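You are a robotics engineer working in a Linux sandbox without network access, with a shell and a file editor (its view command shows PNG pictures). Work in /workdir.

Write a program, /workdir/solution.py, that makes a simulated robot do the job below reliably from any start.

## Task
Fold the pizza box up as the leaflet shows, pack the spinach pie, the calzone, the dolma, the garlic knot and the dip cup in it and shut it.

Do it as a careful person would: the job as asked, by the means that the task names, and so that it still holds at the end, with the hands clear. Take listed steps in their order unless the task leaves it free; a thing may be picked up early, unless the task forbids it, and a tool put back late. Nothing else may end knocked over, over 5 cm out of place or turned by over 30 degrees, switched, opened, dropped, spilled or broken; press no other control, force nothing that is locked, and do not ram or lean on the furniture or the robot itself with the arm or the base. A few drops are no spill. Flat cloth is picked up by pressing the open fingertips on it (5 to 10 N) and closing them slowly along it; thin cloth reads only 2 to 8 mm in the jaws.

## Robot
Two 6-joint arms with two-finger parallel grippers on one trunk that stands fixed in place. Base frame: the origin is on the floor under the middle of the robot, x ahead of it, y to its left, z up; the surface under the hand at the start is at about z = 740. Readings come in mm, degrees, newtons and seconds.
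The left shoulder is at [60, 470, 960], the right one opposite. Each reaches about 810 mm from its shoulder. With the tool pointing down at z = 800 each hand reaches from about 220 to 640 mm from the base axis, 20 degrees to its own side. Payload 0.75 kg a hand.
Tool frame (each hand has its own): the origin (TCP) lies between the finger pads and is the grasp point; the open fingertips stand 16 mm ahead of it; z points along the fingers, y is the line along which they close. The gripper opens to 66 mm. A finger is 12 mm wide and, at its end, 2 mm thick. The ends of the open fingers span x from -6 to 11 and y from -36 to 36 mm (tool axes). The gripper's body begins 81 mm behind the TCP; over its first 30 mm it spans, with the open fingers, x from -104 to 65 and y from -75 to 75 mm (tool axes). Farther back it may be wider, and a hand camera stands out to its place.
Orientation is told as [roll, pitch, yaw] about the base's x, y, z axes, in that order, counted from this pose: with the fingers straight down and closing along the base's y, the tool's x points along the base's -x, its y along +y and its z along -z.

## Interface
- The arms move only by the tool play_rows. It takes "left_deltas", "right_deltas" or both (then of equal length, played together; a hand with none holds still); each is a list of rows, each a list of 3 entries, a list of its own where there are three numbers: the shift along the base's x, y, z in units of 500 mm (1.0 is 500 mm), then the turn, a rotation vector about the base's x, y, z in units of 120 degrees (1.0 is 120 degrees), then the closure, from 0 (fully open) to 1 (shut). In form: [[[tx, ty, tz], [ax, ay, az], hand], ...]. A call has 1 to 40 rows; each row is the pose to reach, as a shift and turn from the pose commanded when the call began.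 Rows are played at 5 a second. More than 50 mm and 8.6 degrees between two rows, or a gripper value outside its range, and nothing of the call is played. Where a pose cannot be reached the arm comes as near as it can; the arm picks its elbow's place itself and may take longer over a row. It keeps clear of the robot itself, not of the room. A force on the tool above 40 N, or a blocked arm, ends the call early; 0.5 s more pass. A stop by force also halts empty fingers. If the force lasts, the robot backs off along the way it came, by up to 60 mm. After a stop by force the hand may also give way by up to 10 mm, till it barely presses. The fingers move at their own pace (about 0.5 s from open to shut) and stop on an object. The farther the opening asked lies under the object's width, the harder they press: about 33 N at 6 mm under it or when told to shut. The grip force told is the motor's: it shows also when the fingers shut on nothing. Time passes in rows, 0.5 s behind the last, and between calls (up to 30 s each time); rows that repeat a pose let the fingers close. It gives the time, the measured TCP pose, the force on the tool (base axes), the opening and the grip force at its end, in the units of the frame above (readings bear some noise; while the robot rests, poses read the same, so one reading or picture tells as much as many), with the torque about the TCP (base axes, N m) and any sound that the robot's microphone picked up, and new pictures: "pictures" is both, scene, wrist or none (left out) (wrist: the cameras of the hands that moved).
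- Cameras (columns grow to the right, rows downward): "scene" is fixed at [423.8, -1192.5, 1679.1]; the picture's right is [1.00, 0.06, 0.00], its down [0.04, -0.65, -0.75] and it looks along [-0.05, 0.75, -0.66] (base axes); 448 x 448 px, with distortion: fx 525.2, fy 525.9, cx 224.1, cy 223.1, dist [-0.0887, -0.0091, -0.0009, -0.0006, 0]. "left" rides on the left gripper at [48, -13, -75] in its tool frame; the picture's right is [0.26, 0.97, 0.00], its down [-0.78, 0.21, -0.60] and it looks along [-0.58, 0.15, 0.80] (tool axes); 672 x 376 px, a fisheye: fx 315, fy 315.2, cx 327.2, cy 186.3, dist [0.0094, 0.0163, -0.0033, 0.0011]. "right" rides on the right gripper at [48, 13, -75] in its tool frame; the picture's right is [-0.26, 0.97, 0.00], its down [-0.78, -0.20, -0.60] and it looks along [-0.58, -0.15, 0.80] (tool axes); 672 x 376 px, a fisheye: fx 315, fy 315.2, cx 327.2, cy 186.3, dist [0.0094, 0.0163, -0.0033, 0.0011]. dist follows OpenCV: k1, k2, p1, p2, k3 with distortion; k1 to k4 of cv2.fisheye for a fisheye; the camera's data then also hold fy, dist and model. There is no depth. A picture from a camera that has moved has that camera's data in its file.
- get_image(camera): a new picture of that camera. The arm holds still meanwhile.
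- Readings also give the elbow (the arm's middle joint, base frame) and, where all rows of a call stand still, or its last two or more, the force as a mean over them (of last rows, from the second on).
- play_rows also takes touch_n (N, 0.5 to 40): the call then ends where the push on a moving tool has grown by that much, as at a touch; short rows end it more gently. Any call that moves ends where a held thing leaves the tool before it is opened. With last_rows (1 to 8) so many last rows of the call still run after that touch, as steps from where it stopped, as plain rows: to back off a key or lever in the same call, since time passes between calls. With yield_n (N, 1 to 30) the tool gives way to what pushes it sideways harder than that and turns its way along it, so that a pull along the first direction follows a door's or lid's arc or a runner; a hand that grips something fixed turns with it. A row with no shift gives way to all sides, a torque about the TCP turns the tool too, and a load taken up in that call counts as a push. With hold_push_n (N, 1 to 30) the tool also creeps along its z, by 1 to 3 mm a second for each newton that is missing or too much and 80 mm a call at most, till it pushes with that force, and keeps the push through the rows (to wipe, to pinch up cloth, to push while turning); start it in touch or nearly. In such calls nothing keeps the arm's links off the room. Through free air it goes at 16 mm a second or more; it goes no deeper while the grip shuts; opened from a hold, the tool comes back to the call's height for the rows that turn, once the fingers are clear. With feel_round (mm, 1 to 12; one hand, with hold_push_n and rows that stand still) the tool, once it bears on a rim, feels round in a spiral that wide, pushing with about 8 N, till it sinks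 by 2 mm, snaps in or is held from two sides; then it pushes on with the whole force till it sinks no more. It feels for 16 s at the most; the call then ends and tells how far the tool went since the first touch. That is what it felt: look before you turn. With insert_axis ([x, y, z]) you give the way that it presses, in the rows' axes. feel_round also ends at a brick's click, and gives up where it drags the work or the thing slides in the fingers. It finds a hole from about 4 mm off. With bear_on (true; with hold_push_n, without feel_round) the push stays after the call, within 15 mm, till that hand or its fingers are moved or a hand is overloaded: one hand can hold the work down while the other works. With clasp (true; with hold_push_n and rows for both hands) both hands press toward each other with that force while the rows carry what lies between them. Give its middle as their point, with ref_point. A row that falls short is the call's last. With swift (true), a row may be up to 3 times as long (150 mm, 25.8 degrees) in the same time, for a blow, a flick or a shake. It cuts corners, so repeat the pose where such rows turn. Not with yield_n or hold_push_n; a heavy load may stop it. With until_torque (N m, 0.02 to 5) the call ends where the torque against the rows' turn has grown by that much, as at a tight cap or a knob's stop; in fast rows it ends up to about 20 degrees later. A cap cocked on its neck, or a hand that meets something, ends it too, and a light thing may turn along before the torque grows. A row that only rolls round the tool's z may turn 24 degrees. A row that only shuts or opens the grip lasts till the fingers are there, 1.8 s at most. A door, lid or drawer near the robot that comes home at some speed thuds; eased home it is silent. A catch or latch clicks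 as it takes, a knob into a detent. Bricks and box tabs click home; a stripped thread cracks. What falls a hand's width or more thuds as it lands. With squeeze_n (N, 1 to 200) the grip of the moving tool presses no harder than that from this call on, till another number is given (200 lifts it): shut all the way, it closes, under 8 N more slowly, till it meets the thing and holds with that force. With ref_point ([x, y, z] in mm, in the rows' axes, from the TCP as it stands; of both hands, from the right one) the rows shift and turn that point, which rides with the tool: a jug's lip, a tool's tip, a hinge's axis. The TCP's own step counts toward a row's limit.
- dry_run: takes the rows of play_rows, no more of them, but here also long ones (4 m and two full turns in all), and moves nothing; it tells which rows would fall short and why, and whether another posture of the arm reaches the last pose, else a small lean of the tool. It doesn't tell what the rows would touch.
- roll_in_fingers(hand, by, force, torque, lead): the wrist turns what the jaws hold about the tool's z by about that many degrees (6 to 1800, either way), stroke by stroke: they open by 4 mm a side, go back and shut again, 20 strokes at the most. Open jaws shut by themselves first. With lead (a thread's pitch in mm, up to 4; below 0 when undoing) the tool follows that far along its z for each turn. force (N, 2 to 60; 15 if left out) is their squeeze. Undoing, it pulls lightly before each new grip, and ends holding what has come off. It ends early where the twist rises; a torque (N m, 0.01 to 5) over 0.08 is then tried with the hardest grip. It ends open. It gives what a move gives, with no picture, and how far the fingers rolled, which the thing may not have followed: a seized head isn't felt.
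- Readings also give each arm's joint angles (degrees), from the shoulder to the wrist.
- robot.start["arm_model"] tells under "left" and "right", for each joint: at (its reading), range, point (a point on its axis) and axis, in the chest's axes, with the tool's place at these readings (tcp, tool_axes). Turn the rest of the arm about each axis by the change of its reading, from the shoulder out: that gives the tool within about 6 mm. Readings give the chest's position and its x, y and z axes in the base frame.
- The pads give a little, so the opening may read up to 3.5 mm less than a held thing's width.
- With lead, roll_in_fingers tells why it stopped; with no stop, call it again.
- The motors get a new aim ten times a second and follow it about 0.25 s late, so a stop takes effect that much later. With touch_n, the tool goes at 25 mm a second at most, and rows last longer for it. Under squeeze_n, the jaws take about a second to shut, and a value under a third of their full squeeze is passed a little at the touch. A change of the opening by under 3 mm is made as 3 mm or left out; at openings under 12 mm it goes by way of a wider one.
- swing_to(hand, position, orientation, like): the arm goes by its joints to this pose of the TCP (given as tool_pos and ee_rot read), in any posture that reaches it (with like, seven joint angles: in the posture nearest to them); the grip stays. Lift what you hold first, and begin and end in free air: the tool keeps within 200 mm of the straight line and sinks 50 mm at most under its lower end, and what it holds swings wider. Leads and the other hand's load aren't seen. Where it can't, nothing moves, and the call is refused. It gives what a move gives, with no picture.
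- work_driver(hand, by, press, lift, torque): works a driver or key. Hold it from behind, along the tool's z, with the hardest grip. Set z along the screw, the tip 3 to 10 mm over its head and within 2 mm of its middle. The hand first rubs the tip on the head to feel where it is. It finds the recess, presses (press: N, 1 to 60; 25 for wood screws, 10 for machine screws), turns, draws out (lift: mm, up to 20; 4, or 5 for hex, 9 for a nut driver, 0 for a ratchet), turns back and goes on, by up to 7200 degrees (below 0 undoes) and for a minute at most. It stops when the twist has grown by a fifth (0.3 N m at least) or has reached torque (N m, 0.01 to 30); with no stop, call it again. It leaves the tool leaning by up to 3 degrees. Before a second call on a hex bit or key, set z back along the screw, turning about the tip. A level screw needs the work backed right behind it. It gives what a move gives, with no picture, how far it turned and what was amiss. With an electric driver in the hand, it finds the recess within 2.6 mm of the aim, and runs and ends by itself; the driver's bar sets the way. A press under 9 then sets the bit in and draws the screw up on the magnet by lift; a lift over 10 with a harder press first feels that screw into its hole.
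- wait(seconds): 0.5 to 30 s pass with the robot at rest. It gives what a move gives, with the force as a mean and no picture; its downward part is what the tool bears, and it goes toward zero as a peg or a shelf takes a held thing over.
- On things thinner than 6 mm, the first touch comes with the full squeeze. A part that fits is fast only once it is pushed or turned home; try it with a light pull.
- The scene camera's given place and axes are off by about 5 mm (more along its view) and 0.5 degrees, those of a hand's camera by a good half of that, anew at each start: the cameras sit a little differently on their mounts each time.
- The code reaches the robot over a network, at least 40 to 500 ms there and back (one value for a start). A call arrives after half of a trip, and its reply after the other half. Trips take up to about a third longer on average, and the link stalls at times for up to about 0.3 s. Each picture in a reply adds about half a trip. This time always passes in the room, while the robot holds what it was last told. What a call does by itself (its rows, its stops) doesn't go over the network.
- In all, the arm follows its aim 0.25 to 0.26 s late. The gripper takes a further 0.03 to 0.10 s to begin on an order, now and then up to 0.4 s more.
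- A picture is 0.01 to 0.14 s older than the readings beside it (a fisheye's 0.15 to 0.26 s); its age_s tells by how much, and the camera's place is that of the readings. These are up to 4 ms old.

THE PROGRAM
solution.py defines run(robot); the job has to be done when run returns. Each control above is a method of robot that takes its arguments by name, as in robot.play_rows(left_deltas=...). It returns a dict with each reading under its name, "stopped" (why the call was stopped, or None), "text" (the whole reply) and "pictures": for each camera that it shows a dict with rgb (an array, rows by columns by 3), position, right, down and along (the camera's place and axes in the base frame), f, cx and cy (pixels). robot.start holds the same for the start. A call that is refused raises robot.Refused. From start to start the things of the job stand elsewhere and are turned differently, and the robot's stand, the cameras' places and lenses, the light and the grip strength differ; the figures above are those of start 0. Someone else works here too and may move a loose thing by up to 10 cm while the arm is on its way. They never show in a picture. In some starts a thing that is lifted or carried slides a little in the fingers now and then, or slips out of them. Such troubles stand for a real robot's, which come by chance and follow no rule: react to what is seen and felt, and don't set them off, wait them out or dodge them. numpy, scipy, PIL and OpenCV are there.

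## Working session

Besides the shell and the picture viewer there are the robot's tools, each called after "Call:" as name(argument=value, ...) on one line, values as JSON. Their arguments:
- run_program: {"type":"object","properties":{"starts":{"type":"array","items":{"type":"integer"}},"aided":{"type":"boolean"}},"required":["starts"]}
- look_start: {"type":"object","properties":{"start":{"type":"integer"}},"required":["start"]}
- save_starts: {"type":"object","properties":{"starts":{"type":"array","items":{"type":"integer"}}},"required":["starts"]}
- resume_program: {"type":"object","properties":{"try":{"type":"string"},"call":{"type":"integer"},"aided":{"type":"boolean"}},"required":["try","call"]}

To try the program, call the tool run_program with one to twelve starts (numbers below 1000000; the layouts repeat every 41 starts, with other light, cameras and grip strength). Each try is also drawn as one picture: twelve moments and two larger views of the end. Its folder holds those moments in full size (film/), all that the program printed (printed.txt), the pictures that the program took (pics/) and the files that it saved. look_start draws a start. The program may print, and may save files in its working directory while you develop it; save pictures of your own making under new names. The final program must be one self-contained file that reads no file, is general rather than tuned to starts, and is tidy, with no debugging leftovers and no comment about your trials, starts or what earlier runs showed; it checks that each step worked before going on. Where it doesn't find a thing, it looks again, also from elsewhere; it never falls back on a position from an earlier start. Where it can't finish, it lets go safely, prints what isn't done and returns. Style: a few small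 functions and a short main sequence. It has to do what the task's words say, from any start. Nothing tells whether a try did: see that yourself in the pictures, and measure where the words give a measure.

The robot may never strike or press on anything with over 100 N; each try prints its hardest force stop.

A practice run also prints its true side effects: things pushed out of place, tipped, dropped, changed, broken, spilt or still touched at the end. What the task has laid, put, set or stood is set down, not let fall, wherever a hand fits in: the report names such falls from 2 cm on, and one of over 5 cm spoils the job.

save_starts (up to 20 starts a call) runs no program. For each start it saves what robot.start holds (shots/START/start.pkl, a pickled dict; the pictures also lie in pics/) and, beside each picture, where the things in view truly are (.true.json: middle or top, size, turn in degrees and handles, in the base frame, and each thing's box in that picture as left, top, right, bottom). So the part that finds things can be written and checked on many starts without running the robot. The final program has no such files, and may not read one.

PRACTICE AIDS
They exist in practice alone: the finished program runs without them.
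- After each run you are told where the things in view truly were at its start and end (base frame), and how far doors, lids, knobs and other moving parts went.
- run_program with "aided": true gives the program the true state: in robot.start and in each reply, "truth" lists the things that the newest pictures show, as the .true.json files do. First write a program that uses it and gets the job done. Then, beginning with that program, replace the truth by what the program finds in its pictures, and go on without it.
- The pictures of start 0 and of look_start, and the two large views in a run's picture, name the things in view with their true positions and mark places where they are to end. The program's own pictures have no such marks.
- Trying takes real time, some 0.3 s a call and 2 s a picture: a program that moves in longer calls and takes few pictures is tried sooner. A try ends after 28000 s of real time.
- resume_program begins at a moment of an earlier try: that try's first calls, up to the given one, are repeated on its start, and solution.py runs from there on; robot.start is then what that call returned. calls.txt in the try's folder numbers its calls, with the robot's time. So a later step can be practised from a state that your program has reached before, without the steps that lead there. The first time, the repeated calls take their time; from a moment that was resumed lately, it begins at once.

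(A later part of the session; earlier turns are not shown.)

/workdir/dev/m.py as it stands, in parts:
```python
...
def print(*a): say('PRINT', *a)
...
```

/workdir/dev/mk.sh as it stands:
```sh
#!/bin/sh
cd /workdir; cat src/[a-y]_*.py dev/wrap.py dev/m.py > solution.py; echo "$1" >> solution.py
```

View /workdir/dev/v.png

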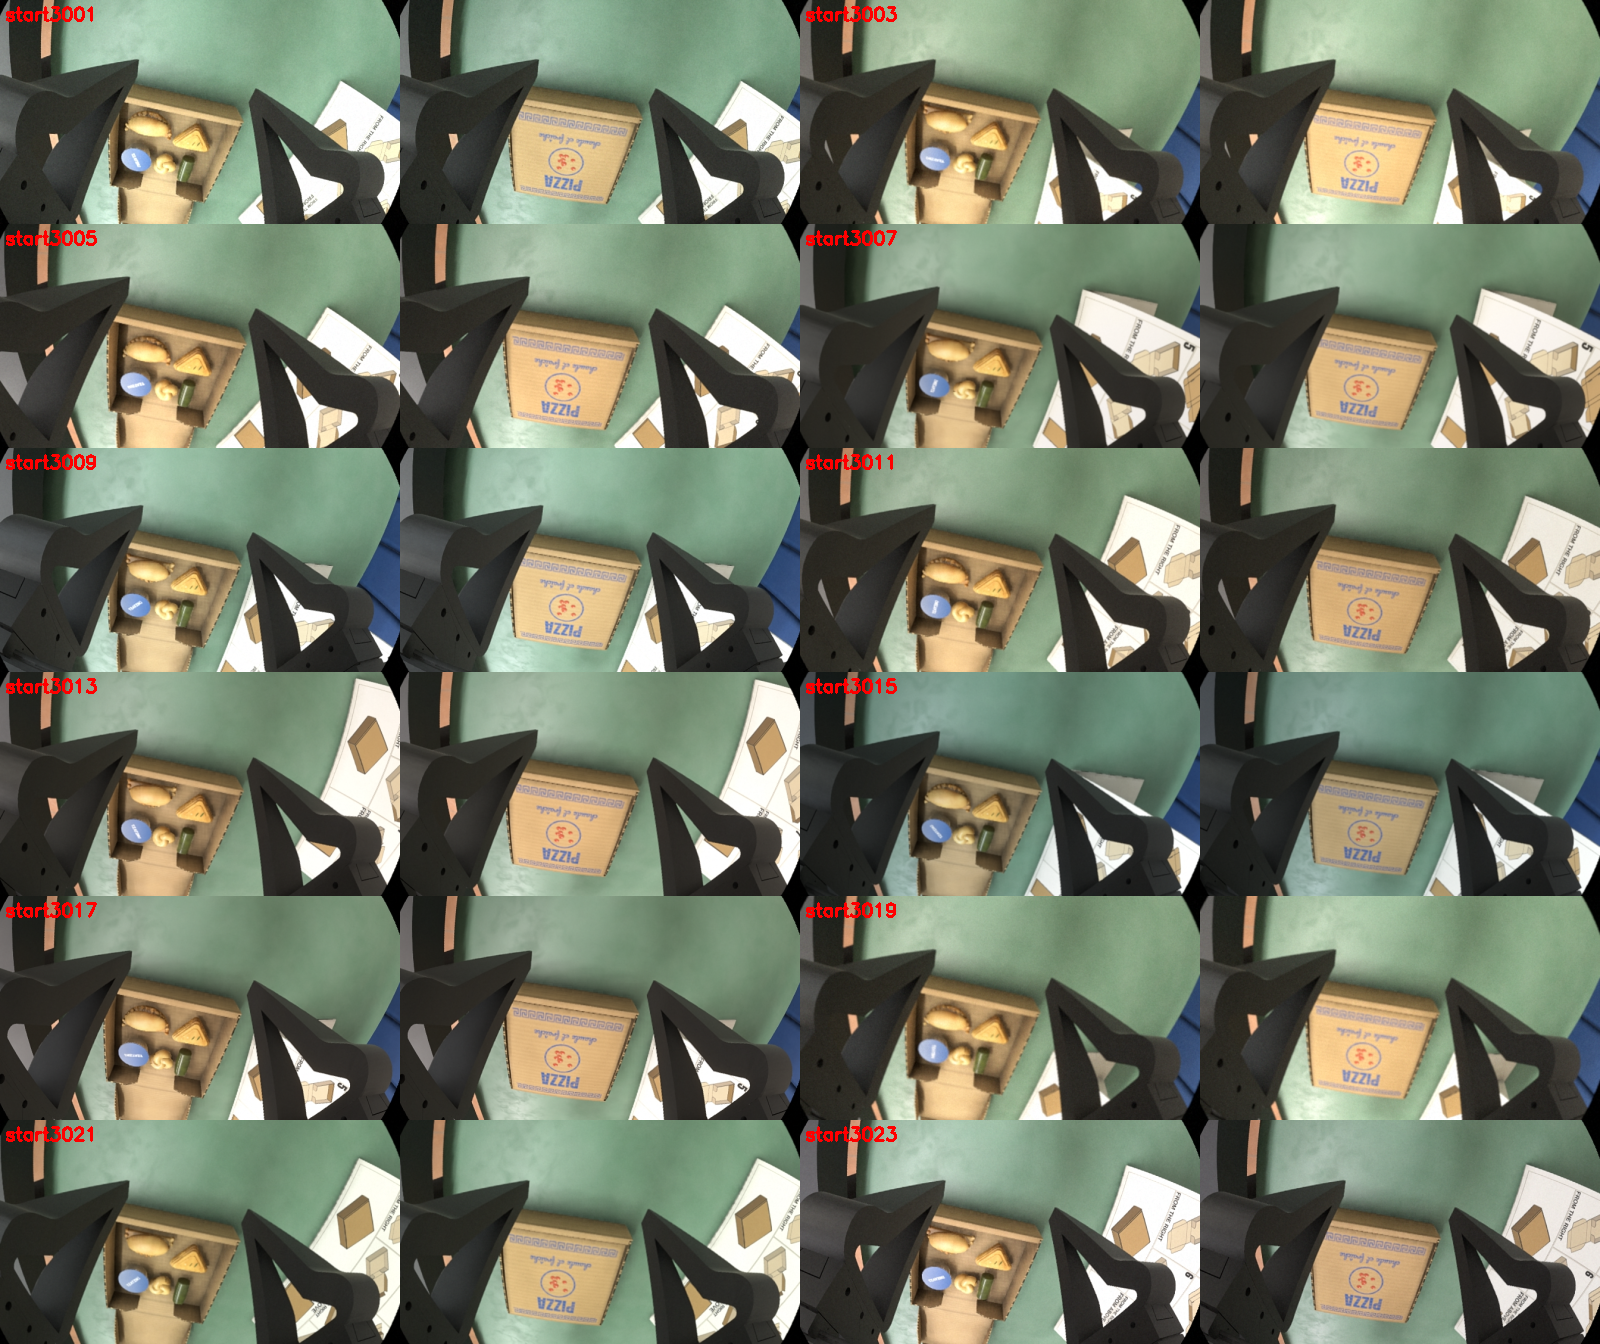

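```bash
cd /workdir; d=runs/104_start3019; ls $d; head -3 $d/calls.txt | cut -c1-250; n=$(grep -n "limit" $d/calls.txt | head -1 | cut -d: -f1); echo $n; sed -n "$((n-8)),$((n+3))p" $d/calls.txt | cut -c1-260; grep -c "left the tool" runs/104_*/calls.txt
```

```text
calls.txt
film
film.png
pics
printed.txt
solution.py
1 0.9 s play_rows
2 1.8 s swing_to
3 4.7 s play_rows

runs/104_start3001/calls.txt:0
runs/104_start3003/calls.txt:0
runs/104_start3005/calls.txt:0
runs/104_start3007/calls.txt:0
runs/104_start3009/calls.txt:0
runs/104_start3011/calls.txt:0
runs/104_start3013/calls.txt:0
runs/104_start3015/calls.txt:0
runs/104_start3017/calls.txt:0
runs/104_start3019/calls.txt:0
runs/104_start3021/calls.txt:0
runs/104_start3023/calls.txt:0sed: invalid option -- '8'
Usage: sed [OPTION]... {script-only-if-no-other-script} [input-file]...

  -n, --quiet, --silent
                 suppress automatic printing of pattern space
      --debug
                 annotate program execution
  -e script, --expression=script
                 add the script to the commands to be executed
  -f script-file, --file=script-file
                 add the contents of script-file to the commands to be executed
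  --follow-symlinks
                 follow symlinks when processing in place
  -i[SUFFIX], --in-place[=SUFFIX]
                 edit files in place (makes backup if SUFFIX supplied)
  -l N, --line-length=N
                 specify the desired line-wrap length for the 'l' command
  --posix
                 disable all GNU extensions.
  -E, -r, --regexp-extended
                 use extended regular expressions in the script
                 (for portability use POSIX -E).
  -s, --separate
                 consider files as separate rather than as a single,
                 continuous long stream.
      --sandbox
                 operate in sandbox mode (disable e/r/w commands).
  -u, --unbuffered
                 load minimal amounts of data from the input files and flush
                 the output buffers more often
  -z, --null-data
                 separate lines by NUL characters
      --help     display this help and exit
      --version  output version information and exit

If no -e, --expression, -f, or --file option is given, then the first
non-option argument is taken as the sed script to interpret.  All
remaining arguments are names of input files; if no input files are
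specified, then the standard input is read.

GNU sed home page: <https://www.gnu.org/software/sed/>.
General help using GNU software: <https://www.gnu.org/gethelp/>.
```

```bash
cd /workdir; sh dev/mk.sh "LAST=1"
```

```text
(no output)
```

Call:
run_program(starts=[3019], aided=true)

```text
start 3019: the program ran to its end; ended at 318 s after 110 calls; force stops 0; side effects: none; picture: runs/105_start3019/film.png
truly, at the start (base frame, mm): pizza box middle [344.0, 2.0, 741.0], turned 171.0 degrees; spinach pie middle [369.0, 322.0, 751.0], turned -104.0 degrees; pizza box inside top [343.0, 0.0, 743.0], turned 171.0 degrees; calzone middle [551.0, 204.0, 751.0], turned -75.0 degrees; dolma middle [442.0, -488.0, 750.0], turned 177.0 degrees; garlic knot middle [518.0, -376.0, 751.0], turned 139.0 degrees; dip cup middle [235.0, 278.0, 752.0], turned 90.0 degrees; pizza box inner wall middle [372.0, 176.0, 741.0], turned to 0.0 degrees (shut 90.0, open 0.0); pizza box wall top middle [367.0, 149.0, 741.0], turned to -0.0 degrees (shut 90.0, open 0.0); pizza box front wall middle [363.0, 121.0, 741.0], turned to -0.0 degrees (shut 90.0, open 0.0); pizza box right front ear middle [249.0, 141.0, 741.0], turned to -0.0 degrees (shut 90.0, open 0.0); pizza box left front ear middle [478.0, 104.0, 741.0], turned to -0.0 degrees (shut 90.0, open 0.0); pizza box right back ear middle [210.0, -99.0, 741.0], turned to 0.0 degrees (shut 90.0, open 0.0); pizza box back wall middle [324.0, -118.0, 741.0], turned to -0.0 degrees (shut 90.0, open 0.0); pizza box right lid wing middle [200.0, -219.0, 741.0], turned to 0.0 degrees (shut 90.0, open 0.0); pizza box lid middle [306.0, -233.0, 741.0], turned to 0.0 degrees (shut 90.0, open 0.0)
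truly, at the end (base frame, mm): pizza box middle [401.0, 142.0, 742.0], turned -179.0 degrees; spinach pie middle [394.0, 467.0, 751.0], turned 1.0 degrees; pizza box inside top [401.0, 140.0, 743.0], turned -179.0 degrees; calzone middle [473.0, 467.0, 751.0], turned -179.0 degrees; dolma middle [442.0, -488.0, 750.0], turned 177.0 degrees; garlic knot middle [518.0, -376.0, 751.0], turned 139.0 degrees; dip cup middle [315.0, 449.0, 752.0], turned -90.0 degrees; pizza box inner wall middle [398.0, 318.0, 742.0], turned to 0.0 degrees (shut 90.0, open 0.0); pizza box wall top middle [399.0, 291.0, 742.0], turned to 0.0 degrees (shut 90.0, open 0.0); pizza box right front ear middle [283.0, 262.0, 742.0], turned to 0.0 degrees (shut 90.0, open 0.0); pizza box front wall middle [399.0, 263.0, 742.0], turned to 0.0 degrees (shut 90.0, open 0.0); pizza box lid flap middle [407.0, -207.0, 742.0], turned to 0.3 degrees (shut 90.0, open 0.0); pizza box left front ear middle [515.0, 266.0, 742.0], turned to 0.0 degrees (shut 90.0, open 0.0); pizza box right side middle [285.0, 140.0, 742.0], turned to 0.2 degrees (shut 90.0, open 0.0); pizza box right lid wing middle [299.0, -101.0, 742.0], turned to 0.6 degrees (shut 90.0, open 0.0); pizza box left side middle [517.0, 144.0, 742.0], turned to 0.3 degrees (shut 90.0, open 0.0)
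truly, parts that move: pizza box inner wall turns from 90 (shut) to 0 (open) degrees: 0 at the start, 0 to 0 on the way, 0 at the end; pizza box wall top turns from 90 (shut) to 0 (open) degrees: -0 at the start, -0 to -0 on the way, 0 at the end; pizza box front wall turns from 90 (shut) to 0 (open) degrees: -0 at the start, -0 to -0 on the way, 0 at the end; pizza box right front ear turns from 90 (shut) to 0 (open) degrees: -0 at the start, -0 to -0 on the way, 0 at the end; pizza box left front ear turns from 90 (shut) to 0 (open) degrees: -0 at the start, -0 to -0 on the way, 0 at the end; pizza box right back ear turns from 90 (shut) to 0 (open) degrees: 0 at the start, 0 to 0 on the way, 0 at the end; pizza box back wall turns from 90 (shut) to 0 (open) degrees: -0 at the start, -0 to -0 on the way, -0 at the end; pizza box right lid wing turns from 90 (shut) to 0 (open) degrees: 0 at the start, 0 to 0.6 on the way, 0.6 at the end
```

```bash
cd /workdir; cp final_104.py solution.py; cut -c1-170 runs/105_start3019/out.txt
```

```text
2 anchor left [-0 -0 -0.]
5 anchor right [-0 0 -0.]
17 fit 1034 0.000 [346 -0 -10.] [ 2 -1.9 -0.5]
17 seek ('spin', 374, 319, 255) ('calz', 556, 200, 285) ('dolm', 438, -490, 175) ('garl', 517, -380, 0) ('dip ', 239, 276, 0)
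edge 184.0
17 == bring the blank within reach
19 see spina [373 319 255.] 0.90 d=1 [ 4 -3.] 
20 see spina [373 318 255.] 0.91 d=0 [ 4 -4.] 
29 carry spina l cost 31 [400 464 0.] w 54.2
30 see spina [400 464 0.] 0.90 d=1 [ 6 -2.] 
32 see dip c [238 278 0.] 0.90 d=2 [ 2 -0.] 
33 see dip c [238 278 0.] 0.90 d=0 [ 2 -0.] 
42 carry dip c l cost 46 [320 448 0.] w 61.8
43 see dip c [320 447 0.] 0.90 d=1 [ 5 -2.] 
45 see calzo [554 201 285.] 0.87 d=2 [ 4 -3.] 
46 see calzo [554 202 285.] 0.89 d=1 [ 2 -2.] 
55 carry calzo l cost 45 [480 464 180.] w 49.0
56 see calzo [480 463 180.] 0.88 d=1 [ 6 -4.] 
71 fit 498 0.000 [407 125 -3.] [ 2.5 -1.2 -0.7]
86 fit 494 0.000 [403 141 0.] [ 2.2 -1.1 -0.4]
105 fit 2019 0.001 [405 141 0.] [ 3.8 -0.7 -0.4]
108 fit 496 0.000 [405 141 0.] [ 4 -0.8 -0.1]
DONE
MF 14 0.0 0.0 0.0 0.0
110 calls 131 s real
```

```bash
cd /workdir; sed -n '55,100p' runs/104_start3019/calls.txt | tr '\n' ';' | sed 's/play_rows/p/g; s/ s / /g'; echo; ls runs/104_start3019/pics | sed -n '20,50p' | tr '\n' ' '
```

```text
55 164.0 p;56 165.5 p;57 171.3 p;58 171.6 get_image;59 173.0 p;60 175.5 p;61 175.7 get_image;62 181.7 p;63 181.8 get_image;64 183.3 p;65 185.8 p;66 186.0 get_image;67 187.5 p;68 190.1 p;69 192.6 p;70 193.9 p;71 194.8 swing_to;72 198.4 p;73 199.8 p;74 200.8 swing_to;75 204.1 p;76 204.4 get_image;77 207.7 p;78 207.9 get_image;79 209.3 p;80 211.8 p;81 212.1 get_image;82 214.6 p;83 214.8 get_image;84 216.2 p;85 218.8 p;86 219.0 get_image;87 225.3 p;88 227.3 p;89 230.0 p;90 232.9 p;91 233.2 get_image;92 235.6 p;93 235.9 get_image;94 237.4 p;95 239.9 p;96 240.1 get_image;97 242.2 p;98 242.5 get_image;99 243.9 p;100 246.5 p;
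018_right.png 020_right.json 020_right.png 021_right.json 021_right.png 023_right.json 023_right.png 024_scene.json 024_scene.png 027_left.json 027_left.png 028_left.json 028_left.png 030_scene.json 030_scene.png 037_scene.json 037_scene.png 042_left.json 042_left.png 044_left.json 044_left.png 046_left.json 046_left.png 047_scene.json 047_scene.png 054_scene.json 054_scene.png 058_left.json 058_left.png 061_left.json 061_left.png 
```

```bash
cd /workdir; cat > solution.py <<'E'
def run(robot):
    print(robot.start['text'][:1500])
E
grep " 6[0-9] \|^6[0-9] " runs/105_start3019/log.txt | cut -c1-100
```

```text
60 F [354 49 4.] e[-1.8 1.6 0.3] F[ 0 0 -10.] w0.0 
62 K [ 307 -227 80.] e[-0.4 0.6 0.5] F[0 0 0.] w0.0 
64 K [ 307 -227 20.] e[-0.3 0.6 0.1] F[0 0 0.] w0.0 
65 K [ 307 -227 4.] e[-3 -1.8 -1 ] F[ 0 0 -10.] w0.0 
67 F [403 193 4.] e[-1.8 1.4 -0.3] F[ 1 3 -10.] w0.0 
67 K [405 -88 4.] e[ 0.2 -4.1 -2.4] F[ 2 3 -10.] w0.0 
68 F [403 193 29.] e[-0.2 -0.2 -0.6] F[0 0 0.] w0.0 
68 K [405 -88 29.] e[ 1.7 -0.8 0.2] F[0 0 0.] w0.0 
69 F [ 0 170 170.] e[1.2 0.4 0.1] F[0 0 0.] w66.1 
90 F [ 20 60 110.] e[ 1.2 -0.6 0.5] F[0 0 0.] w66.1 
```

Call:
resume_program(try="104_start3019", call=67)

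```text
start 3019: the program ran to its end; ended at 188 s after 0 calls; force stops 1, the hardest at 40 N; side effects: side box lid is still touched; picture: runs/106_start3019/film.png
truly, at the start (base frame, mm): pizza box middle [344.0, 2.0, 741.0], turned 171.0 degrees; spinach pie middle [369.0, 322.0, 751.0], turned -104.0 degrees; pizza box inside top [343.0, 0.0, 743.0], turned 171.0 degrees; calzone middle [551.0, 204.0, 751.0], turned -75.0 degrees; dolma middle [442.0, -488.0, 750.0], turned 177.0 degrees; garlic knot middle [518.0, -376.0, 751.0], turned 139.0 degrees; dip cup middle [235.0, 278.0, 752.0], turned 90.0 degrees; pizza box inner wall middle [372.0, 176.0, 741.0], turned to 0.0 degrees (shut 90.0, open 0.0); pizza box wall top middle [367.0, 149.0, 741.0], turned to -0.0 degrees (shut 90.0, open 0.0); pizza box front wall middle [363.0, 121.0, 741.0], turned to -0.0 degrees (shut 90.0, open 0.0); pizza box right front ear middle [249.0, 141.0, 741.0], turned to -0.0 degrees (shut 90.0, open 0.0); pizza box left front ear middle [478.0, 104.0, 741.0], turned to -0.0 degrees (shut 90.0, open 0.0); pizza box right back ear middle [210.0, -99.0, 741.0], turned to 0.0 degrees (shut 90.0, open 0.0); pizza box back wall middle [324.0, -118.0, 741.0], turned to -0.0 degrees (shut 90.0, open 0.0); pizza box right lid wing middle [200.0, -219.0, 741.0], turned to 0.0 degrees (shut 90.0, open 0.0); pizza box lid middle [306.0, -233.0, 741.0], turned to 0.0 degrees (shut 90.0, open 0.0)
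truly, at the end (base frame, mm): pizza box middle [346.0, 7.0, 742.0], turned 171.0 degrees; spinach pie middle [395.0, 467.0, 751.0], turned 0.0 degrees; pizza box inside top [345.0, 5.0, 743.0], turned 171.0 degrees; calzone middle [488.0, 467.0, 751.0], turned 0.0 degrees; dolma middle [442.0, -488.0, 750.0], turned 177.0 degrees; garlic knot middle [518.0, -376.0, 751.0], turned 139.0 degrees; dip cup middle [298.0, 451.0, 752.0], turned -90.0 degrees; pizza box lid middle [309.0, -228.0, 741.0], turned to 0.0 degrees (shut 90.0, open 0.0); pizza box front wall middle [364.0, 126.0, 742.0], turned to 0.0 degrees (shut 90.0, open 0.0); pizza box wall top middle [368.0, 154.0, 742.0], turned to -0.0 degrees (shut 90.0, open 0.0); pizza box right lid wing middle [204.0, -215.0, 742.0], turned to 0.2 degrees (shut 90.0, open 0.0); pizza box left lid wing middle [414.0, -247.0, 742.0], turned to 0.2 degrees (shut 90.0, open 0.0); pizza box back wall middle [327.0, -113.0, 742.0], turned to -0.0 degrees (shut 90.0, open 0.0); pizza box lid flap middle [292.0, -338.0, 742.0], turned to 0.1 degrees (shut 90.0, open 0.0); pizza box right side middle [231.0, 24.0, 742.0], turned to 0.0 degrees (shut 90.0, open 0.0); pizza box inner wall middle [373.0, 181.0, 742.0], turned to -0.0 degrees (shut 90.0, open 0.0)
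truly, parts that move: pizza box inner wall turns from 90 (shut) to 0 (open) degrees: 0 at the start, 0 to 0 on the way, -0 at the end; pizza box wall top turns from 90 (shut) to 0 (open) degrees: -0 at the start, -0 to -0 on the way, -0 at the end; pizza box front wall turns from 90 (shut) to 0 (open) degrees: -0 at the start, -0 to -0 on the way, 0 at the end; pizza box right front ear turns from 90 (shut) to 0 (open) degrees: -0 at the start, -0 to -0 on the way, 0 at the end; pizza box left front ear turns from 90 (shut) to 0 (open) degrees: -0 at the start, -0 to -0 on the way, 0 at the end; pizza box right back ear turns from 90 (shut) to 0 (open) degrees: 0 at the start, 0 to 0 on the way, 0 at the end; pizza box back wall turns from 90 (shut) to 0 (open) degrees: -0 at the start, -0 to -0 on the way, -0 at the end; pizza box right lid wing turns from 90 (shut) to 0 (open) degrees: 0 at the start, 0 to 0.2 on the way, 0.2 at the end
time: 187.5
left_tool_pos: [354.1, 62.4, 761.7]
left_ee_rot: [-0.8, -8.9, -92.8]
left_wrist_force: [-3.8, 5.1, 1.4]
left_wrist_torque: [-0.09, -0.06, 0.06]
left_width: 0.0
left_gripper_force: 25.6
left_joint angles: [51.6, 41.8, 0.0, 86.2, 8.9, 46.2, -47.2]
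left_elbow: [212.0, 278.0, 1144.1]
right_tool_pos: [307.9, -222.4, 760.4]
right_ee_rot: [0.8, -9.5, 87.4]
right_wrist_force: [2.1, 1.2, -0.6]
right_wrist_torque: [0.07, -0.08, -0.05]
right_width: 0.0
right_gripper_force: 0.1
right_joint angles: [40.8, 22.9, 0.0, 125.4, 16.6, 26.7, -61.3]
right_elbow: [189.8, -357.9, 1212.9]
left joints allow a turn about the tool's z of: [120.0, -220.0]
right joints allow a turn about the tool's z of: [230.0, -110.0]
chest position: [0.0, 0.1, 959.8]
chest axes: [[1.0, 0.0, 0.0], [0.0, 1.0, 0.0], [0.0, 0.0, 1.0]]
stops so far: 1, the hardest at 40 N
stopped in row 3 (right hand): the force on the tool passed its limit at 40 N (the readings are from after the stop); the commanded pose is now the measured one
```

```bash
cd /workdir; cp final_104.py solution.py
```

```text
(no output)
```

```bash
cd /workdir; sh dev/mk.sh ""
```

```text
(no output)
```

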